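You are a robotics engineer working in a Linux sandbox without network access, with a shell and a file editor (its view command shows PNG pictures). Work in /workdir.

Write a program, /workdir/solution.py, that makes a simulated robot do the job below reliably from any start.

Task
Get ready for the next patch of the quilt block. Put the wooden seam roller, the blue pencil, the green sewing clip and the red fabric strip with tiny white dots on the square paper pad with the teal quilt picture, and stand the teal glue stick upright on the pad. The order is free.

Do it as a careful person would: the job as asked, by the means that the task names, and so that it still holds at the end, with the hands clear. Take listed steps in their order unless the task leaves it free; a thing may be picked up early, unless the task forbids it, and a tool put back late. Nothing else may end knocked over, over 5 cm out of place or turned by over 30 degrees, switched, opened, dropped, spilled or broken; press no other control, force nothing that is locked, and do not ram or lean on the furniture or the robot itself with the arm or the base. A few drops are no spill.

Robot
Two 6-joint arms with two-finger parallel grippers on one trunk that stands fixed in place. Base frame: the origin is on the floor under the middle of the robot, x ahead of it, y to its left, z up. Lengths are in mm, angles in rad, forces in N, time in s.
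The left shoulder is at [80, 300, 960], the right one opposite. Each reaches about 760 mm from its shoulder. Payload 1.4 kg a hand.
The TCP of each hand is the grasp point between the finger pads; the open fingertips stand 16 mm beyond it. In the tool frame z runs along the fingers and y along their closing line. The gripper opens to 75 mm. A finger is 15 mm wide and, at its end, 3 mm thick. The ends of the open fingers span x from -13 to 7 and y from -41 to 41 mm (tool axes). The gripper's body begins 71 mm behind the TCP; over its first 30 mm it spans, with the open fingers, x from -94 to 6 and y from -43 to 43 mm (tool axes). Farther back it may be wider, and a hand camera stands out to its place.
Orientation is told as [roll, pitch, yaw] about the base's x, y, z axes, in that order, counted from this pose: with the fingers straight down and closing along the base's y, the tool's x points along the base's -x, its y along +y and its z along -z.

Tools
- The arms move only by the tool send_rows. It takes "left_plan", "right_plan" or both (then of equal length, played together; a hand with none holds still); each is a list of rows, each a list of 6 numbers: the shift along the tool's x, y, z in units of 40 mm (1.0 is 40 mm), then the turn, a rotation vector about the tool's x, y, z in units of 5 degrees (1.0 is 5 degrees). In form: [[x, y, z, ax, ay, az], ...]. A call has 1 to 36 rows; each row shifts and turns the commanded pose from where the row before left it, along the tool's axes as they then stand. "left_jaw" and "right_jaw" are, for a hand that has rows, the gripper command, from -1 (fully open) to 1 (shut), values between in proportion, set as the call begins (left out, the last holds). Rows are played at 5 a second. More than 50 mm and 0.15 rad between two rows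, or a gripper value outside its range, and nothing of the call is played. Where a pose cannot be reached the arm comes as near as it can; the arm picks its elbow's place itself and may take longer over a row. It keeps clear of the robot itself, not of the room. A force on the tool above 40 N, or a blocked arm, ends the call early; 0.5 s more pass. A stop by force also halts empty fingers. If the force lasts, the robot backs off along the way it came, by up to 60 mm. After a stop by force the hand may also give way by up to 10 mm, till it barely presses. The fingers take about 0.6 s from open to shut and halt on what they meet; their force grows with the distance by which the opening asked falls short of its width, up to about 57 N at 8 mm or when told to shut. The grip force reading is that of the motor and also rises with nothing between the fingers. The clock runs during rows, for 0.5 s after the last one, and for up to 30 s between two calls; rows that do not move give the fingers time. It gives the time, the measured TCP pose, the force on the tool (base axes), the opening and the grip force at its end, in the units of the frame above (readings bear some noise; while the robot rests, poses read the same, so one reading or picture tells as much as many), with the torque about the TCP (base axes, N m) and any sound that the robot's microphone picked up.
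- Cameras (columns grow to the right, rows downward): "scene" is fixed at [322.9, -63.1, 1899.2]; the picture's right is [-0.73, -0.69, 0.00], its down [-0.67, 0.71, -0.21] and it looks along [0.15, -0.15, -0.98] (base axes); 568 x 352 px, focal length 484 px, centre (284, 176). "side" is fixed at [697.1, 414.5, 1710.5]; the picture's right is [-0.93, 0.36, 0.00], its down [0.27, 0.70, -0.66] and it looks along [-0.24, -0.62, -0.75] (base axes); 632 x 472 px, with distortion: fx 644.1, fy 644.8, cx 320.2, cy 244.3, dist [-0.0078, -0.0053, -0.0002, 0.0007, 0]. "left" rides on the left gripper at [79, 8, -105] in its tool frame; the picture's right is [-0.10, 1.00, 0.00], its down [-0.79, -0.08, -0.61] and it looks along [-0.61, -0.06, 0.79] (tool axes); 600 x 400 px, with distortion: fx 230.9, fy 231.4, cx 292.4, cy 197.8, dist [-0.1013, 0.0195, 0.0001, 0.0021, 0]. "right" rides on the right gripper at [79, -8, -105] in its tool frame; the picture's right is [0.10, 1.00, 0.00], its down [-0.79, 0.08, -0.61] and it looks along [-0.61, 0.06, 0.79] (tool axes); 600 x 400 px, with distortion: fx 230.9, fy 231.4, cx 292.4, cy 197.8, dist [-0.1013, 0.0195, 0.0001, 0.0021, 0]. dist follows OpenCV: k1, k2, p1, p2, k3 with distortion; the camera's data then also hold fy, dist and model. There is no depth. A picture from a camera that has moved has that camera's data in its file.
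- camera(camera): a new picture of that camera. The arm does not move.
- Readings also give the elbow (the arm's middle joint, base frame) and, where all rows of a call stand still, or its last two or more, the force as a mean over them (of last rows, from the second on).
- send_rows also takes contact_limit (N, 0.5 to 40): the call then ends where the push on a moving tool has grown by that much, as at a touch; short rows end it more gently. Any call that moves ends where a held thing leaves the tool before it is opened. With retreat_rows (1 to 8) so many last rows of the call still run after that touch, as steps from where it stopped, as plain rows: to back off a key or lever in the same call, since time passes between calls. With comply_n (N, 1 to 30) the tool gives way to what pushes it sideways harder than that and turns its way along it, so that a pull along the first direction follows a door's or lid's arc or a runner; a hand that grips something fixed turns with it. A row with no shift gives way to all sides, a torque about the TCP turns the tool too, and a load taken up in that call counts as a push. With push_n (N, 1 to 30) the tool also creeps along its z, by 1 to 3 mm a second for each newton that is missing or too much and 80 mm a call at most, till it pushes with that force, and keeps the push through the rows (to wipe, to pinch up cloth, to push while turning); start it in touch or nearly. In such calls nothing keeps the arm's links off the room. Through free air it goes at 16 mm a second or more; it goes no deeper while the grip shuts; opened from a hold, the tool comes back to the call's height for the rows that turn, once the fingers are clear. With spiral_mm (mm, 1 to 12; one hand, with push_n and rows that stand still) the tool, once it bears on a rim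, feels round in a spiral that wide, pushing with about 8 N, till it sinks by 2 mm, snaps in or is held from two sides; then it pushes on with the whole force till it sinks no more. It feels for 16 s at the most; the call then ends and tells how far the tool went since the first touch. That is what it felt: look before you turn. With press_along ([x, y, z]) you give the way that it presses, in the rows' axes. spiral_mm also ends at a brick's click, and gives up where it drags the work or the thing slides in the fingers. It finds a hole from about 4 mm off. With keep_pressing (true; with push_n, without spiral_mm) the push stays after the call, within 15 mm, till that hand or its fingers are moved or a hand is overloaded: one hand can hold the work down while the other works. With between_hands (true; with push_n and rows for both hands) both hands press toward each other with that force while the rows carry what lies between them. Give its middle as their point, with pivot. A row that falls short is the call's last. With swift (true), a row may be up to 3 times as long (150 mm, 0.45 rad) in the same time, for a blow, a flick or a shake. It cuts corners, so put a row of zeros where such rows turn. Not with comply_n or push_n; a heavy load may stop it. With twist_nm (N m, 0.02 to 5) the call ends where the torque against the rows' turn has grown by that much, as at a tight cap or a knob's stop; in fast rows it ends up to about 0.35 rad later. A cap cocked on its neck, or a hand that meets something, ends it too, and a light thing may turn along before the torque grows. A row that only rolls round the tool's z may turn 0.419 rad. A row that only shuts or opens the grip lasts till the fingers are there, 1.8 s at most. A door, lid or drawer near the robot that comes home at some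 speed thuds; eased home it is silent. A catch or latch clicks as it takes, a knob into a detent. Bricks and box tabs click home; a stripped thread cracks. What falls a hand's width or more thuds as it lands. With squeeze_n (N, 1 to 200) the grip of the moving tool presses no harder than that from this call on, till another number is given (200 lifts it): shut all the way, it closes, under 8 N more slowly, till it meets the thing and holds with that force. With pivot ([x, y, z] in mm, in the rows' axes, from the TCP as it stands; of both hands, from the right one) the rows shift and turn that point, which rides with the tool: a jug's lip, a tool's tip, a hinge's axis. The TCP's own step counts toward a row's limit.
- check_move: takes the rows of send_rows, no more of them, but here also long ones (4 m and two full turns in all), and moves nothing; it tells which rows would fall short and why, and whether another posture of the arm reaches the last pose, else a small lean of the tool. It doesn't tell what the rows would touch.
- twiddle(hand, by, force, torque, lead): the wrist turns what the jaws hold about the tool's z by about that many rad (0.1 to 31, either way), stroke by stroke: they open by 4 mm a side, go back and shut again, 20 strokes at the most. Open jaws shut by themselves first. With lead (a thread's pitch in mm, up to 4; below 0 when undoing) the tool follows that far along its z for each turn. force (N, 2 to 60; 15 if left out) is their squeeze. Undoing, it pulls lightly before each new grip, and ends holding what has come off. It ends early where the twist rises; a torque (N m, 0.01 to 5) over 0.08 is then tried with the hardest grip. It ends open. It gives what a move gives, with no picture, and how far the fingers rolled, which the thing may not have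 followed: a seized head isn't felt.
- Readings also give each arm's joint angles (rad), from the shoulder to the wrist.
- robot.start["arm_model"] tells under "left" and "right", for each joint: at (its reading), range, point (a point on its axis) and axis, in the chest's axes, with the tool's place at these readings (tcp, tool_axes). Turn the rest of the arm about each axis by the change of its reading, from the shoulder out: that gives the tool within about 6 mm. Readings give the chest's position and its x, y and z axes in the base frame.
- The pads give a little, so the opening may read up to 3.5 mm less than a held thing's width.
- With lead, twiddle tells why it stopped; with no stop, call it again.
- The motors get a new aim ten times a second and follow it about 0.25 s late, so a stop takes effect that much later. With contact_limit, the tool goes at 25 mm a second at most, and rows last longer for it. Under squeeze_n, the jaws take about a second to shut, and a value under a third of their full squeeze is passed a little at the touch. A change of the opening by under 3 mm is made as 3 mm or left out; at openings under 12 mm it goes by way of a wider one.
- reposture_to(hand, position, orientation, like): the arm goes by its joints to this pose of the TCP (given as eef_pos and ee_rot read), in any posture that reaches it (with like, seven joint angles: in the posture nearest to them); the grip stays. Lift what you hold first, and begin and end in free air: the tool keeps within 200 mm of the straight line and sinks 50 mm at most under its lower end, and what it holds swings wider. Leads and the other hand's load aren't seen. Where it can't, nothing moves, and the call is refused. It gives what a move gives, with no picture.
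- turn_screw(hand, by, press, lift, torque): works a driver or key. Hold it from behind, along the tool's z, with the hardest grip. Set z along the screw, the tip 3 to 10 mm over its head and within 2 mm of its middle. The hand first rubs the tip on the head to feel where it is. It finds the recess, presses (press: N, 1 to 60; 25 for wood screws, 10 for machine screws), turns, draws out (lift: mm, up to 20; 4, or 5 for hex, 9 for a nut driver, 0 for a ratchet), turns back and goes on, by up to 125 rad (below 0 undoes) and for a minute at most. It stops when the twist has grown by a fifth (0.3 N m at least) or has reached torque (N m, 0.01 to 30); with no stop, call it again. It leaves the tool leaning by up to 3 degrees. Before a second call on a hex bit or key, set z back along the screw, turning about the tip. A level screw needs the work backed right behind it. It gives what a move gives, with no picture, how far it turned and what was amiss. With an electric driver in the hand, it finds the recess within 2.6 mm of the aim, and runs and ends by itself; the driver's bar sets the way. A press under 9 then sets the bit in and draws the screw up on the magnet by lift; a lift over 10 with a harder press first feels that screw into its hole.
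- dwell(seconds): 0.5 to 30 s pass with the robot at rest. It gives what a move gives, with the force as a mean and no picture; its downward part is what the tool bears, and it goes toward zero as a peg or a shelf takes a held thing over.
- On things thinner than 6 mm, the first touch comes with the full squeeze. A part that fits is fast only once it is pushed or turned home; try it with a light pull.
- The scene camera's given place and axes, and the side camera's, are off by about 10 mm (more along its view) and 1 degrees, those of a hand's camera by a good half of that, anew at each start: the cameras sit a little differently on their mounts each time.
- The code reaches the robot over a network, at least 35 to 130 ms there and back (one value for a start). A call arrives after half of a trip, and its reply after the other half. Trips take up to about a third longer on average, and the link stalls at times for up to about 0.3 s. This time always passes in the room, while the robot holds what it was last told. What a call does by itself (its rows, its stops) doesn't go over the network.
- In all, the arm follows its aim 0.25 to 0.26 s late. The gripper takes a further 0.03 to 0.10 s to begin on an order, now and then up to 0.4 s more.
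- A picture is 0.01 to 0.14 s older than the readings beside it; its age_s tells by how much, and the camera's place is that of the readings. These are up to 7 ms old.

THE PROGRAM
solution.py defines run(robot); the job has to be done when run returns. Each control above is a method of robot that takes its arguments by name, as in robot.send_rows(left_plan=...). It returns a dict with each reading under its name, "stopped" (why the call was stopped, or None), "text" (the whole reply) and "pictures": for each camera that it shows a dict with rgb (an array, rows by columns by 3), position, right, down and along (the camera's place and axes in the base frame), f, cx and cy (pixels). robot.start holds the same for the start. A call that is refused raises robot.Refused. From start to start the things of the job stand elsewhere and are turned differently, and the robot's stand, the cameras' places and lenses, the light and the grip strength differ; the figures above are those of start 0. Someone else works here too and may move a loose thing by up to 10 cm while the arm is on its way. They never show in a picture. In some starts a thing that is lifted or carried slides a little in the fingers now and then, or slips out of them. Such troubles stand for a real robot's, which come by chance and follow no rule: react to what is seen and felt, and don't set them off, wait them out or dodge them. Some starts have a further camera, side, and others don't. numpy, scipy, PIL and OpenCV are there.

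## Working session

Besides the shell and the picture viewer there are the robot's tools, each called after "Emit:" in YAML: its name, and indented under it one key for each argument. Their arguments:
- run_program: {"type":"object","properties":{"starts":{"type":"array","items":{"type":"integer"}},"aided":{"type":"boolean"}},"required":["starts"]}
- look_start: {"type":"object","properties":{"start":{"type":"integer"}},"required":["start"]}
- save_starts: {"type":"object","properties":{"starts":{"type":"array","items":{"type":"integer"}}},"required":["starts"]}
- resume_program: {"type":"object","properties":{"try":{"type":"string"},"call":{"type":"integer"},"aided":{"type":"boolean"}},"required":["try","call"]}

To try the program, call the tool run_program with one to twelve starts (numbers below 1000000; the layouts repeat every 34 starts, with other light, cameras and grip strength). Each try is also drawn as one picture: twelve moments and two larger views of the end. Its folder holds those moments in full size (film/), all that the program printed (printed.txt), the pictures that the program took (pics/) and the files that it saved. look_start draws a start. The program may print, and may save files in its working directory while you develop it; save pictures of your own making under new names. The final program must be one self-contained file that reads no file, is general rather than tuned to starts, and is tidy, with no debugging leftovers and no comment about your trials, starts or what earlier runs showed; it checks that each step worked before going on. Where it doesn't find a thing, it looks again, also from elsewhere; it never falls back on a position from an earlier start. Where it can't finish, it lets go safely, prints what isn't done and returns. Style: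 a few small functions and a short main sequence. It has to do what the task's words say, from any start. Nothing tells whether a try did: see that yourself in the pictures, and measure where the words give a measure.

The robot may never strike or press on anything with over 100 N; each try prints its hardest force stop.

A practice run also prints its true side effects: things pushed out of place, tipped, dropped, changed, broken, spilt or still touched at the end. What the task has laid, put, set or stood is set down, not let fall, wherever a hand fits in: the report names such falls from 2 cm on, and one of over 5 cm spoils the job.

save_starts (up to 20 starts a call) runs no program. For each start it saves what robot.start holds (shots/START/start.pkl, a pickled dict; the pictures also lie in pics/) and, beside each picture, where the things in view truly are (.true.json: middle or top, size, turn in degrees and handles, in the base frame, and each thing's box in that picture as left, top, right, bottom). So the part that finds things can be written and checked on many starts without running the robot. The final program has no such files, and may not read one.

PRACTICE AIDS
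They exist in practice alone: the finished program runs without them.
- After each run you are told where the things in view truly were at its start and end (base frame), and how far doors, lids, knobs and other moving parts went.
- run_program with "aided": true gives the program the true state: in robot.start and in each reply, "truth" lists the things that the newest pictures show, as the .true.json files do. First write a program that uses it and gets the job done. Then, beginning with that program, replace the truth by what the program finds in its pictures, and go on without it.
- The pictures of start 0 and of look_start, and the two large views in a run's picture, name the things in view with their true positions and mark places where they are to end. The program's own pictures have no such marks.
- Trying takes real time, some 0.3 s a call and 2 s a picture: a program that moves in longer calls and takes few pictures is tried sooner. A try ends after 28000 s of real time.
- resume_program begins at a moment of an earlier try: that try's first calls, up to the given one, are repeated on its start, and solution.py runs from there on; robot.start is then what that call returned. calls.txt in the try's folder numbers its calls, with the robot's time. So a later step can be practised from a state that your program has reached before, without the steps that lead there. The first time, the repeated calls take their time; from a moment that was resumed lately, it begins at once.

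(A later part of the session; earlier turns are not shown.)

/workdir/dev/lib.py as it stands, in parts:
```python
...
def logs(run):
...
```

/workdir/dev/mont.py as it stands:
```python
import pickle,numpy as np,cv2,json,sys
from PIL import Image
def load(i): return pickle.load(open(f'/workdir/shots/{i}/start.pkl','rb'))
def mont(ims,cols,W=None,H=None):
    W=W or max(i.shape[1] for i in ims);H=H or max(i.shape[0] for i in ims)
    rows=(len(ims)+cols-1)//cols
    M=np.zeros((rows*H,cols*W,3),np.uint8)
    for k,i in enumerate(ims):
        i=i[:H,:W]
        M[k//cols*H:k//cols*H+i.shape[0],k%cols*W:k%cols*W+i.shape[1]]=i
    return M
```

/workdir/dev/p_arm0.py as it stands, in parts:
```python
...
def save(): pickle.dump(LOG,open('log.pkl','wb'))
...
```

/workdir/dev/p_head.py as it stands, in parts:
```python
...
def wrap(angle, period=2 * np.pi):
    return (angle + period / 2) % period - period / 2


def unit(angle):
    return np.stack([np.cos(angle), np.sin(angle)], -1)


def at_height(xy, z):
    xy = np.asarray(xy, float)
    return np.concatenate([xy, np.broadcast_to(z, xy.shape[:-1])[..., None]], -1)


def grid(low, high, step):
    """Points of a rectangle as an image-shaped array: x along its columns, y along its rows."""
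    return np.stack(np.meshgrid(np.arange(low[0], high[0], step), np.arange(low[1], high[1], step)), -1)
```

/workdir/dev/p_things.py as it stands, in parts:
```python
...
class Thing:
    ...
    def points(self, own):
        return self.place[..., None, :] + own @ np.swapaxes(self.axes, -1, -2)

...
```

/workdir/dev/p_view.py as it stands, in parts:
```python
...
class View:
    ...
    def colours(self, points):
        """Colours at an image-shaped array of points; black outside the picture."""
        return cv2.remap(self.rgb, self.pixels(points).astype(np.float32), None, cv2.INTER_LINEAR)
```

Emit:
run_program:
  starts: [34,37,38,39,41,44,46,48,85,69]
  aided: true

```text
start 34: the program ran to its end; ended at 354 s after 169 calls; force stops 0; side effects: none; picture: runs/016_start34/film.png
truly, at the start (base frame, mm): dotted fabric strip middle [589.0, -276.0, 902.0], its own corners [[540.0, -252.0, 900.0], [546.0, -288.0, 900.0], [638.0, -298.0, 900.0], [632.0, -261.0, 900.0]], 100% lying open; foundation paper pad middle [520.0, -120.0, 903.0], turned -90.0 degrees; seam roller middle [481.0, 56.0, 911.0], turned -124.0 degrees; pencil middle [487.0, -352.0, 904.0], turned -109.0 degrees; sewing clip middle [382.0, -239.0, 904.0], turned 166.0 degrees; glue stick middle [660.0, -130.0, 942.0], turned -90.0 degrees; green clip jaw middle [381.0, -239.0, 908.0], turned to -0.0 degrees (shut 0.0, open 36.0); seam roller wheel middle [446.0, 5.0, 915.0], turned to 9.5 degrees (shut 0.0, open 360.0); iron cord middle [669.0, 365.0, 921.0]; glue stick cap middle [660.0, -130.0, 982.0], turned -90.0 degrees; pale dotted fabric strip middle [733.0, -267.0, 903.0], its own corners [[680.0, -233.0, 903.0], [678.0, -270.0, 903.0], [787.0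, -298.0, 903.0], [788.0, -261.0, 903.0]], 100% lying open; pale flowered fabric strip middle [735.0, -271.0, 904.0], its own corners [[678.0, -244.0, 904.0], [681.0, -281.0, 903.0], [792.0, -295.0, 903.0], [789.0, -258.0, 903.0]], 100% lying open; plain fabric strip middle [736.0, -275.0, 905.0], its own corners [[678.0, -251.0, 907.0], [682.0, -286.0, 903.0], [794.0, -298.0, 903.0], [790.0, -261.0, 904.0]], 100% lying open; dark striped fabric strip middle [733.0, -351.0, 903.0], its own corners [[666.0, -317.0, 903.0], [665.0, -354.0, 903.0], [800.0, -382.0, 904.0], [801.0, -345.0, 904.0]], 100% lying open; dark leafy fabric strip middle [734.0, -356.0, 905.0], its own corners [[668.0, -321.0, 904.0], [666.0, -357.0, 903.0], [800.0, -388.0, 903.0], [802.0, -352.0, 905.0]], 100% lying open; seam allowance ruler middle [723.0, -445.0, 904.0], turned -4.0 degrees
truly, at the end (base frame, mm): dotted fabric strip middle [546.0, -92.0, 910.0], its own corners [[494.0, -90.0, 907.0], [511.0, -117.0, 908.0], [595.0, -100.0, 907.0], [581.0, -65.0, 907.0]], 100% lying open; foundation paper pad middle [520.0, -120.0, 903.0], turned -90.0 degrees; seam roller middle [524.0, -162.0, 918.0], turned 164.0 degrees; pencil middle [517.0, -51.0, 911.0], turned 0.0 degrees; sewing clip middle [465.0, -93.0, 911.0], turned -135.0 degrees; glue stick middle [572.0, -138.0, 947.0], turned -60.0 degrees
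truly, parts that move: green clip jaw turns from 0 (shut) to 36 (open) degrees: -0 at the start, -0 to -0 on the way, -0 at the end; seam roller wheel turns from 0 (shut) to 360 (open) degrees: 9.5 at the start, 9.1 to 9.5 on the way, 9.3 at the end; iron heat dial turns from 0 (shut) to 210 (open) degrees: 0 at the start, 0 to 0 on the way, 0 at the end; thread tension dial turns from -90 (shut) to 90 (open) degrees: -0 at the start, -0 to -0 on the way, -0 at the end; bobbin cover slides from 0 (shut) to 45 (open) mm: 0 at the start, 0 to 0 on the way, 0 at the end; presser foot lever turns from 0 (shut) to 50 (open) degrees: 49.4 at the start, 49.4 to 49.4 on the way, 49.4 at the end; iron steam button slides from 0 (shut) to 4 (open) mm: -0 at the start, -0 to -0 on the way, -0 at the end
All five things are on the pad.
sim 354 s, real 218 s

start 37: the program ran to its end; ended at 334 s after 162 calls; force stops 0; side effects: none; picture: runs/016_start37/film.png
truly, at the start (base frame, mm): dotted fabric strip middle [539.0, -26.0, 902.0], its own corners [[490.0, -2.0, 900.0], [496.0, -38.0, 900.0], [588.0, -48.0, 900.0], [582.0, -11.0, 900.0]], 100% lying open; foundation paper pad middle [404.0, 202.0, 903.0], turned -136.0 degrees; seam roller middle [458.0, 429.0, 911.0], turned -178.0 degrees; pencil middle [416.0, -177.0, 904.0], turned 158.0 degrees; sewing clip middle [374.0, -86.0, 904.0], turned -48.0 degrees; glue stick middle [610.0, 120.0, 942.0], turned -90.0 degrees; seam roller wheel middle [396.0, 427.0, 915.0], turned to 9.5 degrees (shut 0.0, open 360.0); glue stick cap middle [610.0, 120.0, 982.0], turned -90.0 degrees; spare bobbin middle [628.0, -487.0, 912.0], turned -90.0 degrees; green clip jaw middle [375.0, -87.0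, 908.0], turned to -0.0 degrees (shut 0.0, open 36.0); wound bobbin middle [668.0, -487.0, 912.0], turned -90.0 degrees
truly, at the end (base frame, mm): dotted fabric strip middle [388.0, 200.0, 912.0], its own corners [[407.0, 243.0, 907.0], [373.0, 239.0, 907.0], [377.0, 153.0, 907.0], [411.0, 169.0, 907.0]], 88% lying open; foundation paper pad middle [404.0, 202.0, 903.0], turned -136.0 degrees; seam roller middle [439.0, 250.0, 918.0], turned 150.0 degrees; pencil middle [355.0, 153.0, 911.0], turned -52.0 degrees; sewing clip middle [440.0, 156.0, 911.0], turned 29.0 degrees; glue stick middle [416.0, 127.0, 947.0], turned -87.0 degrees; seam roller wheel middle [385.0, 281.0, 922.0], turned to 9.9 degrees (shut 0.0, open 360.0); iron cord middle [619.0, 615.0, 921.0]; wound bobbin middle [628.0, -523.0, 912.0], turned -90.0 degrees; spare bobbin middle [628.0, -487.0, 912.0], turned -90.0 degrees; spare bobbin middle [668.0, -523.0, 912.0], turned -90.0 degrees
truly, parts that move: seam roller wheel turns from 0 (shut) to 360 (open) degrees: 9.5 at the start, 9.5 to 9.9 on the way, 9.9 at the end; green clip jaw turns from 0 (shut) to 36 (open) degrees: -0 at the start, -0 to 0.1 on the way, -0 at the end; iron heat dial turns from 0 (shut) to 210 (open) degrees: 0 at the start, 0 to 0 on the way, 0 at the end; iron steam button slides from 0 (shut) to 4 (open) mm: -0 at the start, -0 to -0 on the way, -0 at the end; sewing machine power switch turns from -14 (shut) to 14 (open) degrees: 14 at the start, 14 to 14 on the way, 14 at the end; speed slider slides from 0 (shut) to 40 (open) mm: 0 at the start, 0 to 0 on the way, 0 at the end; stitch length dial turns from -60 (shut) to 60 (open) degrees: -60 at the start, -60 to -60 on the way, -60 at the end; iron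 spray button slides from 0 (shut) to 4 (open) mm: -0 at the start, -0 to -0 on the way, -0 at the end
All five things are on the pad.
sim 333 s, real 218 s

start 38: the program ran to its end; ended at 380 s after 185 calls; force stops 0; side effects: none; picture: runs/016_start38/film.png
truly, at the start (base frame, mm): dotted fabric strip middle [539.0, -26.0, 902.0], its own corners [[490.0, -2.0, 900.0], [496.0, -38.0, 900.0], [588.0, -48.0, 900.0], [582.0, -11.0, 900.0]], 100% lying open; foundation paper pad middle [385.0, 128.0, 903.0], turned 16.0 degrees; seam roller middle [431.0, 380.0, 911.0], turned -147.0 degrees; pencil middle [371.0, -188.0, 904.0], turned -180.0 degrees; sewing clip middle [360.0, -61.0, 904.0], turned 18.0 degrees; glue stick middle [610.0, 120.0, 942.0], turned -90.0 degrees; seam roller wheel middle [380.0, 346.0, 915.0], turned to 9.5 degrees (shut 0.0, open 360.0); glue stick cap middle [610.0, 120.0, 982.0], turned -90.0 degrees; green clip jaw middle [361.0, -61.0, 908.0], turned to -0.0 degrees (shut 0.0, open 36.0); bobbin tray middle [670.0, -505.0, 908.0], turned -90.0 degrees
truly, at the end (base frame, mm): dotted fabric strip middle [333.0, 125.0, 912.0], its own corners [[346.0, 173.0, 907.0], [312.0, 162.0, 907.0], [332.0, 81.0, 907.0], [356.0, 95.0, 919.0]], 83% lying open; foundation paper pad middle [384.0, 129.0, 903.0], turned 16.0 degrees; seam roller middle [434.0, 137.0, 918.0], turned 106.0 degrees; pencil middle [389.0, 130.0, 911.0], turned -64.0 degrees; sewing clip middle [389.0, 68.0, 911.0], turned 91.0 degrees; glue stick middle [348.0, 54.0, 947.0], turned -79.0 degrees; iron cord middle [619.0, 615.0, 921.0]; wound bobbin middle [628.0, -523.0, 912.0], turned -90.0 degrees; spare bobbin middle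 [628.0, -487.0, 912.0], turned -90.0 degrees; seam roller wheel middle [417.0, 196.0, 922.0], turned to 9.4 degrees (shut 0.0, open 360.0); spare bobbin middle [668.0, -523.0, 912.0], turned -90.0 degrees; wound bobbin middle [668.0, -487.0, 912.0], turned -90.0 degrees; bobbin tray middle [670.0, -505.0, 908.0], turned -90.0 degrees
truly, parts that move: seam roller wheel turns from 0 (shut) to 360 (open) degrees: 9.5 at the start, 9.2 to 9.5 on the way, 9.4 at the end; green clip jaw turns from 0 (shut) to 36 (open) degrees: -0 at the start, -0 to -0 on the way, -0 at the end; iron heat dial turns from 0 (shut) to 210 (open) degrees: 0 at the start, 0 to 0 on the way, 0 at the end; thread tension dial turns from -90 (shut) to 90 (open) degrees: -0 at the start, -0 to -0 on the way, -0 at the end; presser foot lever turns from 0 (shut) to 50 (open) degrees: 49.4 at the start, 49.4 to 49.4 on the way, 49.4 at the end; bobbin cover slides from 0 (shut) to 45 (open) mm: 0 at the start, 0 to 0 on the way, 0 at the end; presser foot slides from 0 (shut) to 9 (open) mm: 8.9 at the start, 8.9 to 8.9 on the way, 8.9 at the end; sewing machine power switch turns from -14 (shut) to 14 (open) degrees: 14 at the start, 14 to 14 on the way, 14 at the end
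All five things are on the pad.
sim 380 s, real 233 s

start 39: the program ran to its end; ended at 413 s after 202 calls; force stops 0; side effects: none; picture: runs/016_start39/film.png
truly, at the start (base frame, mm): dotted fabric strip middle [589.0, -276.0, 902.0], its own corners [[540.0, -252.0, 900.0], [546.0, -288.0, 900.0], [638.0, -298.0, 900.0], [632.0, -261.0, 900.0]], 100% lying open; foundation paper pad middle [485.0, -123.0, 903.0], turned -11.0 degrees; seam roller middle [530.0, 149.0, 911.0], turned 24.0 degrees; pencil middle [586.0, -359.0, 905.0], turned 41.0 degrees; sewing clip middle [429.0, -362.0, 904.0], turned 138.0 degrees; glue stick middle [660.0, -130.0, 942.0], turned -90.0 degrees; green clip jaw middle [428.0, -361.0, 908.0], turned to -0.0 degrees (shut 0.0, open 36.0); seam roller wheel middle [586.0, 174.0, 915.0], turned to 9.5 degrees (shut 0.0, open 360.0); iron cord middle [669.0, 365.0, 921.0]; glue stick cap middle [660.0, -130.0, 982.0], turned -90.0 degrees; pale dotted fabric strip middle [733.0, -267.0, 903.0], its own corners [[680.0, -233.0, 903.0], [678.0, -270.0, 903.0], [787.0, -298.0, 903.0], [788.0, -261.0, 903.0]], 100% lying open; pale flowered fabric strip middle [735.0, -271.0, 904.0], its own corners [[678.0, -244.0, 904.0], [681.0, -281.0, 903.0], [792.0, -295.0, 903.0], [789.0, -258.0, 903.0]], 100% lying open; dark striped fabric strip middle [733.0, -351.0, 903.0], its own corners [[666.0, -317.0, 903.0], [665.0, -354.0, 903.0], [800.0, -382.0, 904.0], [801.0, -345.0, 904.0]], 100% lying open; plain fabric strip middle [736.0, -275.0, 905.0], its own corners [[678.0, -251.0, 907.0], [682.0, -286.0, 903.0], [794.0, -298.0, 903.0], [790.0, -261.0, 904.0]], 100% lying open; dark leafy fabric strip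 middle [734.0, -356.0, 905.0], its own corners [[668.0, -321.0, 904.0], [666.0, -357.0, 903.0], [800.0, -388.0, 903.0], [802.0, -352.0, 905.0]], 100% lying open; seam allowance ruler middle [723.0, -445.0, 904.0], turned -4.0 degrees
truly, at the end (base frame, mm): dotted fabric strip middle [550.0, -122.0, 914.0], its own corners [[546.0, -172.0, 907.0], [567.0, -158.0, 907.0], [564.0, -73.0, 911.0], [537.0, -85.0, 907.0]], 59% lying open; foundation paper pad middle [485.0, -124.0, 903.0], turned -11.0 degrees; seam roller middle [464.0, -83.0, 918.0], turned -57.0 degrees; pencil middle [471.0, -184.0, 911.0], turned -26.0 degrees; sewing clip middle [437.0, -132.0, 911.0], turned -161.0 degrees; glue stick middle [505.0, -80.0, 947.0], turned -15.0 degrees
truly, parts that move: green clip jaw turns from 0 (shut) to 36 (open) degrees: -0 at the start, -0 to -0 on the way, -0 at the end; seam roller wheel turns from 0 (shut) to 360 (open) degrees: 9.5 at the start, 9.5 to 12.2 on the way, 12.1 at the end; iron heat dial turns from 0 (shut) to 210 (open) degrees: 0 at the start, 0 to 0 on the way, 0 at the end; thread tension dial turns from -90 (shut) to 90 (open) degrees: -0 at the start, -0 to -0 on the way, -0 at the end; thread take-up lever turns from 0 (shut) to 48 (open) degrees: 0.2 at the start, 0.2 to 0.2 on the way, 0.2 at the end; presser foot lever turns from 0 (shut) to 50 (open) degrees: 49.4 at the start, 49.4 to 49.4 on the way, 49.4 at the end; bobbin cover slides from 0 (shut) to 45 (open) mm: 0 at the start, 0 to 0 on the way, 0 at the end; presser foot slides from 0 (shut) to 9 (open) mm: 8.9 at the start, 8.9 to 8.9 on the way, 8.9 at the end
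All five things are on the pad.
sim 413 s, real 254 s

start 41: the program ran to its end; ended at 411 s after 196 calls; force stops 0; side effects: none; picture: runs/016_start41/film.png
truly, at the start (base frame, mm): dotted fabric strip middle [539.0, -26.0, 902.0], its own corners [[490.0, -2.0, 900.0], [496.0, -38.0, 900.0], [588.0, -48.0, 900.0], [582.0, -11.0, 900.0]], 100% lying open; foundation paper pad middle [460.0, 117.0, 903.0], turned -13.0 degrees; seam roller middle [476.0, 324.0, 911.0], turned -130.0 degrees; pencil middle [509.0, -227.0, 904.0], turned -144.0 degrees; sewing clip middle [340.0, -87.0, 904.0], turned 159.0 degrees; glue stick middle [610.0, 120.0, 942.0], turned -90.0 degrees; seam roller wheel middle [436.0, 277.0, 915.0], turned to 9.5 degrees (shut 0.0, open 360.0); glue stick cap middle [610.0, 120.0, 982.0], turned -90.0 degrees; green clip jaw middle [339.0, -87.0, 908.0], turned to -0.0 degrees (shut 0.0, open 36.0); spare bobbin middle [628.0, -487.0, 912.0], turned -90.0 degrees; wound bobbin middle [628.0, -523.0, 912.0], turned -90.0 degrees
truly, at the end (base frame, mm): dotted fabric strip middle [476.0, 84.0, 910.0], its own corners [[423.0, 80.0, 907.0], [444.0, 54.0, 907.0], [526.0, 85.0, 907.0], [507.0, 116.0, 908.0]], 100% lying open; foundation paper pad middle [461.0, 116.0, 903.0], turned -13.0 degrees; seam roller middle [487.0, 173.0, 918.0], turned 167.0 degrees; pencil middle [467.0, 134.0, 911.0], turned -173.0 degrees; sewing clip middle [400.0, 66.0, 911.0], turned -133.0 degrees; glue stick middle [511.0, 51.0, 947.0], turned -123.0 degrees; iron cord middle [619.0, 615.0, 921.0]; wound bobbin middle [628.0, -523.0, 912.0], turned -90.0 degrees; spare bobbin middle [628.0, -487.0, 912.0],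 turned -90.0 degrees
truly, parts that move: seam roller wheel turns from 0 (shut) to 360 (open) degrees: 9.5 at the start, 9.2 to 9.5 on the way, 9.2 at the end; green clip jaw turns from 0 (shut) to 36 (open) degrees: -0 at the start, -0 to -0 on the way, -0 at the end; iron heat dial turns from 0 (shut) to 210 (open) degrees: 0 at the start, 0 to 0 on the way, 0 at the end; sewing machine power switch turns from -14 (shut) to 14 (open) degrees: 14 at the start, 14 to 14 on the way, 14 at the end; speed slider slides from 0 (shut) to 40 (open) mm: 0 at the start, 0 to 0 on the way, 0 at the end; stitch length dial turns from -60 (shut) to 60 (open) degrees: -60 at the start, -60 to -60 on the way, -60 at the end; thread tension dial turns from -90 (shut) to 90 (open) degrees: -0 at the start, -0 to -0 on the way, -0 at the end; bobbin cover slides from 0 (shut) to 45 (open) mm: 0 at the start, 0 to 0 on the way, 0 at the end
All five things are on the pad.
sim 411 s, real 248 s

start 44: the program ran to its end; ended at 349 s after 167 calls; force stops 0; side effects: none; picture: runs/016_start44/film.png
truly, at the start (base frame, mm): dotted fabric strip middle [589.0, 24.0, 902.0], its own corners [[540.0, 48.0, 900.0], [546.0, 12.0, 900.0], [638.0, 2.0, 900.0], [632.0, 39.0, 900.0]], 100% lying open; foundation paper pad middle [455.0, 188.0, 903.0], turned 81.0 degrees; seam roller middle [543.0, 427.0, 911.0], turned 25.0 degrees; pencil middle [427.0, -14.0, 904.0], turned -33.0 degrees; sewing clip middle [477.0, -106.0, 904.0], turned -96.0 degrees; glue stick middle [660.0, 170.0, 942.0], turned -90.0 degrees; green clip jaw middle [477.0, -107.0, 908.0], turned to -0.0 degrees (shut 0.0, open 36.0); seam roller wheel middle [599.0, 453.0, 915.0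], turned to 9.5 degrees (shut 0.0, open 360.0); glue stick cap middle [660.0, 170.0, 982.0], turned -90.0 degrees; spare bobbin middle [678.0, -437.0, 912.0], turned -90.0 degrees; wound bobbin middle [678.0, -473.0, 912.0], turned -90.0 degrees; wound bobbin middle [718.0, -437.0, 912.0], turned -90.0 degrees; bobbin tray middle [720.0, -455.0, 908.0], turned -90.0 degrees; seam allowance ruler middle [723.0, -145.0, 904.0], turned -4.0 degrees; spare bobbin middle [718.0, -473.0, 912.0], turned -90.0 degrees
truly, at the end (base frame, mm): dotted fabric strip middle [484.0, 139.0, 910.0], its own corners [[445.0, 173.0, 907.0], [440.0, 138.0, 907.0], [526.0, 108.0, 907.0], [526.0, 145.0, 907.0]], 97% lying open; foundation paper pad middle [455.0, 189.0, 903.0], turned 81.0 degrees; seam roller middle [462.0, 210.0, 918.0], turned -9.0 degrees; pencil middle [462.0, 255.0, 911.0], turned -8.0 degrees; sewing clip middle [385.0, 164.0, 911.0], turned -129.0 degrees; glue stick middle [413.0, 135.0, 947.0], turned -70.0 degrees
truly, parts that move: green clip jaw turns from 0 (shut) to 36 (open) degrees: -0 at the start, -0 to -0 on the way, -0 at the end; seam roller wheel turns from 0 (shut) to 360 (open) degrees: 9.5 at the start, 8 to 9.5 on the way, 8.6 at the end; iron heat dial turns from 0 (shut) to 210 (open) degrees: 0 at the start, 0 to 0 on the way, 0 at the end; iron steam button slides from 0 (shut) to 4 (open) mm: -0 at the start, -0 to -0 on the way, -0 at the end; iron spray button slides from 0 (shut) to 4 (open) mm: -0 at the start, -0 to -0 on the way, -0 at the end; thread tension dial turns from -90 (shut) to 90 (open) degrees: -0 at the start, -0 to -0 on the way, -0 at the end; thread take-up lever turns from 0 (shut) to 48 (open) degrees: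 0.2 at the start, 0.2 to 0.2 on the way, 0.2 at the end; bobbin cover slides from 0 (shut) to 45 (open) mm: 0 at the start, 0 to 0 on the way, 0 at the end
All five things are on the pad.
sim 349 s, real 217 s

start 46: the program ran to its end; ended at 336 s after 164 calls; force stops 0; side effects: none; picture: runs/016_start46/film.png
truly, at the start (base frame, mm): dotted fabric strip middle [539.0, -226.0, 902.0], its own corners [[490.0, -202.0, 900.0], [496.0, -238.0, 900.0], [588.0, -248.0, 900.0], [582.0, -211.0, 900.0]], 100% lying open; foundation paper pad middle [424.0, -67.0, 903.0], turned 6.0 degrees; seam roller middle [368.0, 108.0, 911.0], turned -140.0 degrees; pencil middle [456.0, -347.0, 904.0], turned 24.0 degrees; sewing clip middle [323.0, -235.0, 904.0], turned 48.0 degrees; glue stick middle [610.0, -80.0, 942.0], turned -90.0 degrees; seam roller wheel middle [320.0, 68.0, 915.0], turned to 9.5 degrees (shut 0.0, open 360.0); green clip jaw middle [324.0, -234.0, 908.0], turned to -0.0 degrees (shut 0.0, open 36.0); iron cord middle [619.0, 415.0, 921.0]
truly, at the end (base frame, mm): dotted fabric strip middle [455.0, -86.0, 910.0], its own corners [[406.0, -67.0, 907.0], [417.0, -100.0, 907.0], [498.0, -109.0, 907.0], [497.0, -74.0, 907.0]], 90% lying open; foundation paper pad middle [424.0, -69.0, 903.0], turned 5.0 degrees; seam roller middle [423.0, -12.0, 918.0], turned -161.0 degrees; pencil middle [426.0, -129.0, 911.0], turned -10.0 degrees; sewing clip middle [378.0, -78.0, 911.0], turned 21.0 degrees; glue stick middle [468.0, -39.0, 947.0], turned 6.0 degrees; iron cord middle [619.0, 415.0, 921.0]
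truly, parts that move: seam roller wheel turns from 0 (shut) to 360 (open) degrees: 9.5 at the start, 9 to 9.5 on the way, 9 at the end; green clip jaw turns from 0 (shut) to 36 (open) degrees: -0 at the start, -0 to -0 on the way, -0 at the end; iron heat dial turns from 0 (shut) to 210 (open) degrees: 0 at the start, 0 to 0 on the way, 0 at the end; iron steam button slides from 0 (shut) to 4 (open) mm: -0 at the start, -0 to -0 on the way, -0 at the end; thread tension dial turns from -90 (shut) to 90 (open) degrees: -0 at the start, -0 to -0 on the way, -0 at the end; presser foot lever turns from 0 (shut) to 50 (open) degrees: 49.4 at the start, 49.4 to 49.4 on the way, 49.4 at the end; bobbin cover slides from 0 (shut) to 45 (open) mm: 0 at the start, 0 to 0 on the way, 0 at the end; presser foot slides from 0 (shut) to 9 (open) mm: 8.9 at the start, 8.9 to 8.9 on the way, 8.9 at the end
All five things are on the pad.
sim 335 s, real 206 s

start 48: the program ran to its end; ended at 327 s after 162 calls; force stops 0; side effects: none; picture: runs/016_start48/film.png
truly, at the start (base frame, mm): dotted fabric strip middle [589.0, 124.0, 902.0], its own corners [[540.0, 148.0, 900.0], [546.0, 112.0, 900.0], [638.0, 102.0, 900.0], [632.0, 139.0, 900.0]], 100% lying open; foundation paper pad middle [515.0, 265.0, 903.0], turned 97.0 degrees; seam roller middle [540.0, 399.0, 911.0], turned 179.0 degrees; pencil middle [570.0, 1.0, 905.0], turned -4.0 degrees; sewing clip middle [410.0, 23.0, 904.0], turned -77.0 degrees; glue stick middle [660.0, 270.0, 942.0], turned -90.0 degrees; seam roller wheel middle [478.0, 399.0, 915.0], turned to 9.5 degrees (shut 0.0, open 360.0); green clip jaw middle [410.0, 22.0, 908.0], turned to -0.0 degrees (shut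 0.0, open 36.0); glue stick cap middle [660.0, 270.0, 982.0], turned -90.0 degrees; spare bobbin middle [678.0, -337.0, 912.0], turned -90.0 degrees; wound bobbin middle [678.0, -373.0, 912.0], turned -90.0 degrees; wound bobbin middle [718.0, -337.0, 912.0], turned -90.0 degrees; bobbin tray middle [720.0, -355.0, 908.0], turned -90.0 degrees
truly, at the end (base frame, mm): dotted fabric strip middle [550.0, 267.0, 910.0], its own corners [[506.0, 292.0, 907.0], [508.0, 258.0, 907.0], [593.0, 243.0, 907.0], [590.0, 280.0, 907.0]], 92% lying open; foundation paper pad middle [515.0, 265.0, 903.0], turned 97.0 degrees; seam roller middle [531.0, 208.0, 918.0], turned 173.0 degrees; pencil middle [500.0, 321.0, 911.0], turned -13.0 degrees; sewing clip middle [454.0, 286.0, 911.0], turned 22.0 degrees; glue stick middle [578.0, 326.0, 947.0], turned -68.0 degrees; green clip jaw middle [455.0, 287.0, 915.0], turned to -0.0 degrees (shut 0.0, open 36.0); glue stick cap middle [578.0, 326.0, 987.0], turned -68.0 degrees; seam roller wheel middle [470.0, 216.0, 922.0], turned to 9.0 degrees (shut 0.0, open 360.0)
truly, parts that move: seam roller wheel turns from 0 (shut) to 360 (open) degrees: 9.5 at the start, 8.3 to 9.5 on the way, 9 at the end; green clip jaw turns from 0 (shut) to 36 (open) degrees: -0 at the start, -0 to -0 on the way, -0 at the end; iron heat dial turns from 0 (shut) to 210 (open) degrees: 0 at the start, 0 to 0 on the way, 0 at the end; iron steam button slides from 0 (shut) to 4 (open) mm: -0 at the start, -0 to -0 on the way, -0 at the end; thread tension dial turns from -90 (shut) to 90 (open) degrees: -0 at the start, -0 to -0 on the way, -0 at the end; thread take-up lever turns from 0 (shut) to 48 (open) degrees: 0.2 at the start, 0.2 to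 0.2 on the way, 0.2 at the end; bobbin cover slides from 0 (shut) to 45 (open) mm: 0 at the start, 0 to 0 on the way, 0 at the end; presser foot lever turns from 0 (shut) to 50 (open) degrees: 49.4 at the start, 49.4 to 49.4 on the way, 49.4 at the end
All five things are on the pad.
sim 326 s, real 204 s

start 85: the program ran to its end; ended at 332 s after 159 calls; force stops 0; side effects: none; picture: runs/016_start85/film.png
truly, at the start (base frame, mm): dotted fabric strip middle [589.0, -276.0, 902.0], its own corners [[540.0, -252.0, 900.0], [546.0, -288.0, 900.0], [638.0, -298.0, 900.0], [632.0, -261.0, 900.0]], 100% lying open; foundation paper pad middle [453.0, -125.0, 903.0], turned -82.0 degrees; seam roller middle [445.0, 42.0, 911.0], turned 151.0 degrees; pencil middle [480.0, -380.0, 904.0], turned -177.0 degrees; sewing clip middle [535.0, -332.0, 904.0], turned 177.0 degrees; glue stick middle [660.0, -130.0, 942.0], turned -90.0 degrees; green clip jaw middle [534.0, -332.0, 908.0], turned to -0.0 degrees (shut 0.0, open 36.0); seam roller wheel middle [391.0, 73.0, 915.0], turned to 9.5 degrees (shut 0.0, open 360.0); iron cord middle [669.0, 365.0, 921.0]; glue stick cap middle [660.0, -130.0, 982.0], turned -90.0 degrees; pale dotted fabric strip middle [733.0, -267.0, 903.0], its own corners [[680.0, -233.0, 903.0], [678.0, -270.0, 903.0], [787.0, -298.0, 903.0], [788.0, -261.0, 903.0]], 100% lying open; pale flowered fabric strip middle [735.0, -271.0, 904.0], its own corners [[678.0, -244.0, 904.0], [681.0, -281.0, 903.0], [792.0, -295.0, 903.0], [789.0, -258.0, 903.0]], 100% lying open; dark striped fabric strip middle [733.0, -351.0, 903.0], its own corners [[666.0, -317.0, 903.0], [665.0, -354.0, 903.0], [800.0, -382.0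, 904.0], [801.0, -345.0, 904.0]], 100% lying open; plain fabric strip middle [736.0, -275.0, 905.0], its own corners [[678.0, -251.0, 907.0], [682.0, -286.0, 903.0], [794.0, -298.0, 903.0], [790.0, -261.0, 904.0]], 100% lying open; dark leafy fabric strip middle [734.0, -356.0, 905.0], its own corners [[668.0, -321.0, 904.0], [666.0, -357.0, 903.0], [800.0, -388.0, 903.0], [802.0, -352.0, 905.0]], 100% lying open; seam allowance ruler middle [723.0, -445.0, 904.0], turned -4.0 degrees
truly, at the end (base frame, mm): dotted fabric strip middle [493.0, -163.0, 911.0], its own corners [[440.0, -171.0, 907.0], [464.0, -194.0, 907.0], [541.0, -162.0, 909.0], [523.0, -133.0, 907.0]], 92% lying open; foundation paper pad middle [453.0, -115.0, 903.0], turned -82.0 degrees; seam roller middle [449.0, -68.0, 918.0], turned -156.0 degrees; pencil middle [465.0, -134.0, 911.0], turned -163.0 degrees; sewing clip middle [469.0, -98.0, 911.0], turned -173.0 degrees; glue stick middle [514.0, -87.0, 947.0], turned -137.0 degrees
truly, parts that move: green clip jaw turns from 0 (shut) to 36 (open) degrees: -0 at the start, -0 to -0 on the way, -0 at the end; seam roller wheel turns from 0 (shut) to 360 (open) degrees: 9.5 at the start, -5.6 to 9.5 on the way, -4.3 at the end; iron heat dial turns from 0 (shut) to 210 (open) degrees: 0 at the start, 0 to 0 on the way, 0 at the end; thread tension dial turns from -90 (shut) to 90 (open) degrees: -0 at the start, -0 to -0 on the way, -0 at the end; presser foot lever turns from 0 (shut) to 50 (open) degrees: 49.4 at the start, 49.4 to 49.4 on the way, 49.4 at the end; bobbin cover slides from 0 (shut) to 45 (open) mm: 0 at the start, 0 to 0 on the way, 0 at the end; presser foot slides from 0 (shut) to 9 (open) mm: 8.9 at the start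, 8.9 to 8.9 on the way, 8.9 at the end; sewing machine power switch turns from -14 (shut) to 14 (open) degrees: 14 at the start, 14 to 14 on the way, 14 at the end
All five things are on the pad.
sim 332 s, real 205 s

start 69: the program ran to its end; ended at 341 s after 165 calls; force stops 0; side effects: none; picture: runs/016_start69/film.png
truly, at the start (base frame, mm): dotted fabric strip middle [539.0, 74.0, 902.0], its own corners [[490.0, 98.0, 900.0], [496.0, 62.0, 900.0], [588.0, 52.0, 900.0], [582.0, 89.0, 900.0]], 100% lying open; foundation paper pad middle [434.0, 230.0, 903.0], turned -163.0 degrees; seam roller middle [483.0, 490.0, 911.0], turned -71.0 degrees; pencil middle [406.0, -46.0, 904.0], turned -107.0 degrees; sewing clip middle [519.0, 3.0, 904.0], turned -75.0 degrees; glue stick middle [610.0, 220.0, 942.0], turned -90.0 degrees; seam roller wheel middle [503.0, 432.0, 915.0], turned to 9.5 degrees (shut 0.0, open 360.0); glue stick cap middle [610.0, 220.0, 982.0], turned -90.0 degrees; green clip jaw middle [519.0, 2.0, 908.0], turned to -0.0 degrees (shut 0.0, open 36.0); wound bobbin middle [628.0, -423.0, 912.0], turned -90.0 degrees; spare bobbin middle [628.0, -387.0, 912.0], turned -90.0 degrees
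truly, at the end (base frame, mm): dotted fabric strip middle [485.0, 266.0, 910.0], its own corners [[488.0, 316.0, 907.0], [457.0, 299.0, 907.0], [488.0, 215.0, 907.0], [517.0, 238.0, 907.0]], 97% lying open; foundation paper pad middle [435.0, 230.0, 903.0], turned -163.0 degrees; seam roller middle [386.0, 212.0, 918.0], turned 109.0 degrees; pencil middle [445.0, 242.0, 911.0], turned -71.0 degrees; sewing clip middle [439.0, 173.0, 911.0], turned -74.0 degrees; glue stick middle [426.0, 222.0, 947.0], turned -43.0 degrees; seam roller wheel middle [366.0, 270.0, 922.0], turned to 10.4 degrees (shut 0.0, open 360.0); glue stick cap middle [426.0, 222.0, 987.0], turned -43.0 degrees; iron cord middle [619.0, 715.0, 921.0]; wound bobbin middle [628.0, -423.0, 912.0], turned -90.0 degrees
truly, parts that move: seam roller wheel turns from 0 (shut) to 360 (open) degrees: 9.5 at the start, 9.3 to 10.5 on the way, 10.4 at the end; green clip jaw turns from 0 (shut) to 36 (open) degrees: -0 at the start, -0 to -0 on the way, -0 at the end; iron heat dial turns from 0 (shut) to 210 (open) degrees: 0 at the start, 0 to 0 on the way, 0 at the end; iron steam button slides from 0 (shut) to 4 (open) mm: -0 at the start, -0 to -0 on the way, -0 at the end; iron spray button slides from 0 (shut) to 4 (open) mm: -0 at the start, -0 to -0 on the way, -0 at the end; thread tension dial turns from -90 (shut) to 90 (open) degrees: -0 at the start, -0 to -0 on the way, -0 at the end; thread take-up lever turns from 0 (shut) to 48 (open) degrees: 0.2 at the start, 0.2 to 0.2 on the way, 0.2 at the end; bobbin cover slides from 0 (shut) to 45 (open) mm: 0 at the start, 0 to 0 on the way, 0 at the end
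All five things are on the pad.
sim 341 s, real 224 s
```

```bash
cd /workdir/runs; for d in 016_*; do echo == $d $(grep -c PLAN $d/dbg.txt) plans; grep -E 'cal |STOP|PAD MOVED|NO |None|False|PARK|hand.*<<<<' $d/dbg.txt | cut -c1-135 | sed 's/tips.*//'; done; cd /workdir/dev; python3 - <<'E'
from PIL import Image
import glob,numpy as np
from mont import mont
ims=[np.array(Image.open(sorted(glob.glob(d+'/film/*.png'))[-1]).convert('RGB')) for d in sorted(glob.glob('/workdir/runs/016_*'))]
print([i.shape for i in ims])
Image.fromarray(mont(ims,3)).save('z.png')
E
```

```text
== 016_start34 5 plans
  48.3 cal left ssssss share 0.84 
  93.5 cal right ssssss share 0.76 
 207.4   find#11 hand pencil: [ 503.6 -346.9]   72 c0.89 m-230 err [9.  0.4] 0 <<<<
 211.6   find#12 hand pencil: [ 501.4 -347.3]   71 c0.92 m-230 err [10.  -1.5] -0 <<<<
 250.7   find#14 hand pencil: [545.4 -35.8] -180 c0.90 m2 err [10.3  1.4] 0 <<<<
 347.2   find#24 hand stick: [ 609.4 -112.5]   30 up c0.85 m11 err [-0.3 22.2] -0 <<<<
== 016_start37 5 plans
  35.8 cal left ssssss share 0.90 
  75.2 cal right ssssss share 0.90 
== 016_start38 6 plans
  43.6 cal left sssss-s share 0.78 
  82.4 cal right ssssss share 0.82 
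 206.1   find#13 hand pencil: [ 349. -197.]   -1 c0.90 m-235 err [13.8  6.1] -1 <<<<
 214.1   pick w 0.0 43.3 None
 238.5   find#17 hand pencil: [ 368.2 -107.6]   13 c0.89 m-134 err [16.6  5.8] -1 <<<<
== 016_start39 7 plans
  51.5 cal left ssssss share 0.75 
  87.1 cal right ssssss share 0.88 
 126.6   pick w 0.0 45.3 None
 211.3   pick w 0.0 45.6 None
 305.9   find#23 hand pencil: [ 485.7 -196.3]  -26 c0.86 m1 err [10.7  0.8] 0 <<<<
== 016_start41 7 plans
  37.6 cal left ssssss share 0.76 
  84.3 cal right ssssss share 0.84 
 123.4   carried False w 0.2 over [ 120.7 -179.3   25.6]
== 016_start44 5 plans
  48.2 cal left ssssss share 0.78 
  89.4 cal right ssssss share 0.78 
 166.1   find#7 hand clip: [ 483.  -101.5]   83 c0.78 m-203 err [-10.3  -4.4] -2 <<<<
 197.9   find#9 hand clip: [395.6 168.2]   49 c0.77 m22 err [-14.8  -1.7] -3 <<<<
== 016_start46 5 plans
  46.4 cal left ssssss share 0.71 
  85.9 cal right ssssss share 0.92 
 191.0 PAD MOVED [-1.4  3.9] -0.0820028319642895
 232.7 PAD MOVED [ 0.2 -4.6] -0.057534236158861995
== 016_start48 5 plans
  43.2 cal left ssssss share 0.69 
  85.0 cal right ssssss share 0.63 
 206.9   find#11 hand pencil: [583.8   4.2]   -5 c0.90 m-202 err [11.6 -1.7] -1 <<<<
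 211.3   find#12 hand pencil: [583.1   8.3]   -4 c0.92 m-196 err [10.7  2.4] -0 <<<<
 240.0   find#14 hand pencil: [511.3 326.3]  -14 c0.88 m3 err [9.  1.7] -1 <<<<
== 016_start69 5 plans
  35.3 cal left ssssss share 0.89 
  77.4 cal right ssssss share 0.72 
 203.6   find#11 hand pencil: [370.5 -55.1]   72 c0.91 m-243 err [11.9  1.2] -1 <<<<
 207.5   find#12 hand pencil: [371.1 -53.2]   72 c0.94 m-241 err [9.9 1.2] -1 <<<<
== 016_start85 5 plans
  53.7 cal left ssssss share 0.83 
  90.1 cal right ssssss share 0.91 
 186.7 PAD MOVED [-0.  3.] 0.08056585225498493
 229.5 PAD MOVED [0.4 5. ] -0.6207333616239629
[(400, 640, 3), (400, 640, 3), (400, 640, 3), (400, 640, 3), (400, 640, 3), (400, 640, 3), (400, 640, 3), (400, 640, 3), (400, 640, 3), (400, 640, 3)]
```

View /workdir/dev/z.png

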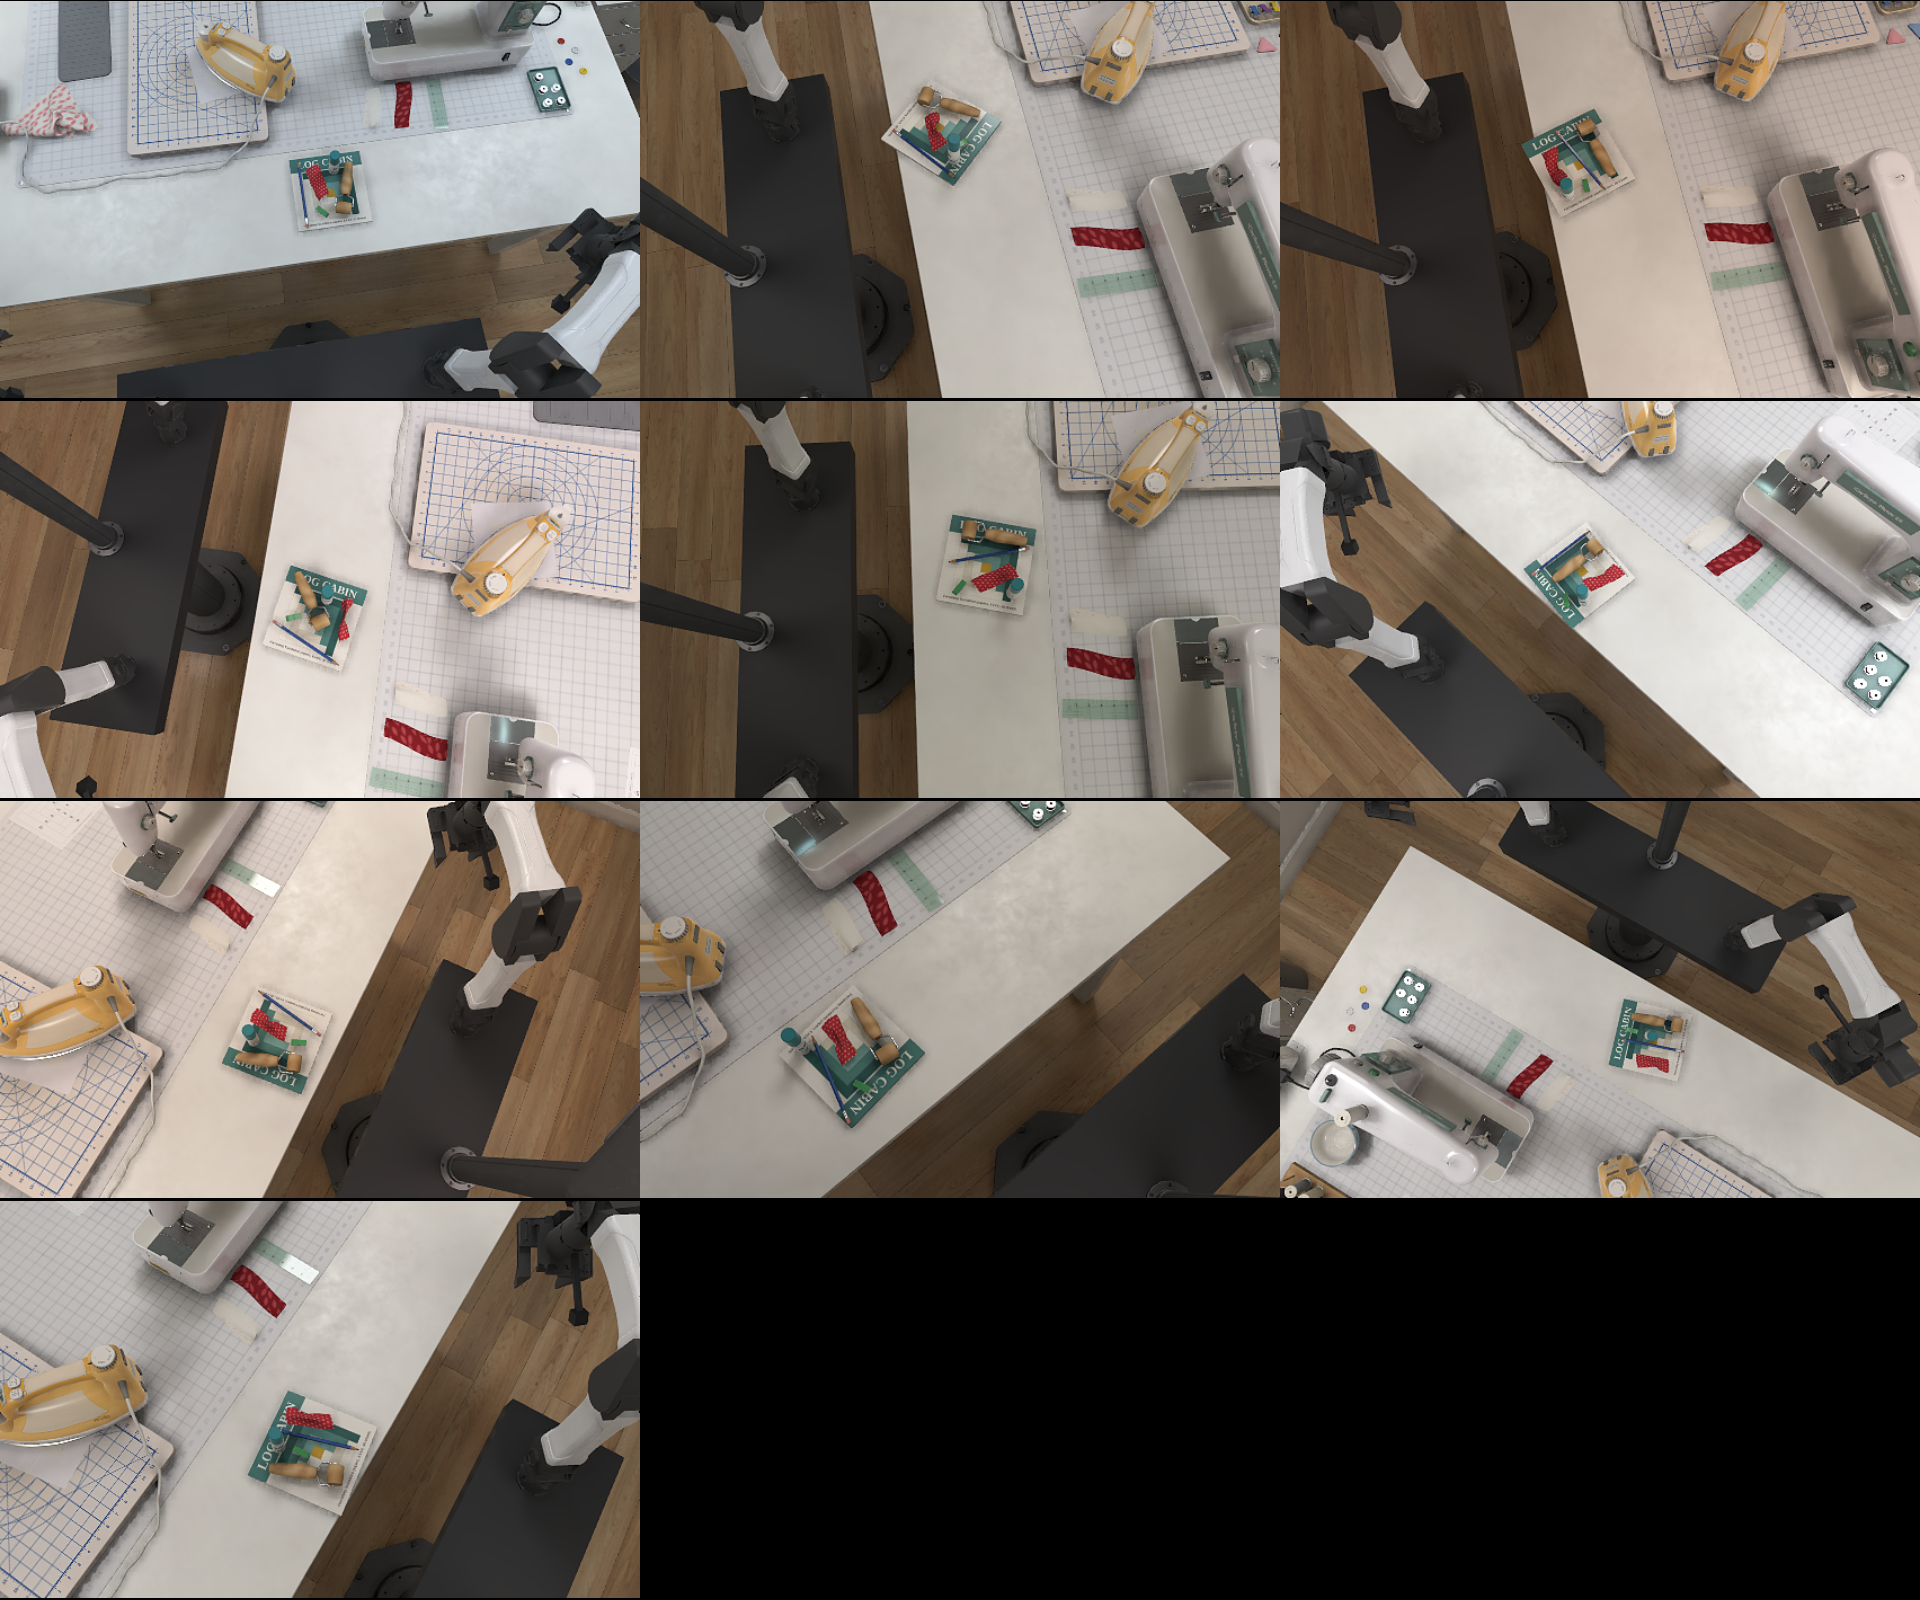

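```bash
cd /workdir/dev; export OMP_NUM_THREADS=1 OPENBLAS_NUM_THREADS=1; cat > t35.py <<'E'
from lib import *
import glob
ims=[];errs=[]
for run in sorted(p.split('/')[-1] for p in glob.glob('/workdir/runs/016_*')):
    L=logs(run)
    for i,l in enumerate(L):
        if l['tag']=='find' and l['kind']=='pencil' and l['true'] and l['got']:
            g=l['got'];y=g.yaw+np.pi*(abs(wrap(g.yaw-l['true'][1]))>1.6);g=replace(g,yaw=y)
            e=(g.xy-l['true'][0])@unit(y);errs.append(e)
            pts=g.points(at_height(grid((-110,-10),(110,10),.25),1))
            im=l['view'].colours(pts).astype(np.uint8)
            for x,c in ((-69,(255,0,255)),(69,(255,0,255)),(-e-86,(0,255,0)),(-e+86,(0,255,0))):im[:14,int((x+110)*4)]=c
            ims.append(im)
    T=L[-1]['truth'];print(run,{k:v['centre'] for k,v in T.items() if 'pad' in k})
print(np.round(errs),np.mean(errs))
n=len(ims)//2*2
cv2.imwrite('z.png',np.hstack([np.vstack(ims[0:n:2]),np.vstack(ims[1:n:2])])[...,::-1])
E
python3 t35.py
```

```text
016_start34 {'foundation paper pad': [520.0, -120.0, 903.0]}
016_start37 {'foundation paper pad': [404.0, 202.0, 903.0]}
016_start38 {'foundation paper pad': [384.0, 129.0, 903.0]}
016_start39 {'foundation paper pad': [485.0, -124.0, 903.0]}
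016_start41 {'foundation paper pad': [461.0, 116.0, 903.0]}
016_start44 {'foundation paper pad': [455.0, 189.0, 903.0]}
016_start46 {'foundation paper pad': [424.0, -69.0, 903.0]}
016_start48 {'foundation paper pad': [515.0, 265.0, 903.0]}
016_start69 {'foundation paper pad': [435.0, 230.0, 903.0]}
016_start85 {'foundation paper pad': [453.0, -115.0, 903.0]}
[ 9. 10. 10.  2.  3.  1. -1. 14. -1. -0. 16.  4.  0.  5.  6.  0. 11.  3.  2. -7.  7.  2.  7.  7.  5.  9. 12. 11.  9. 12. 10.  7.  0.  8. -1.] 5.407432397267675
```

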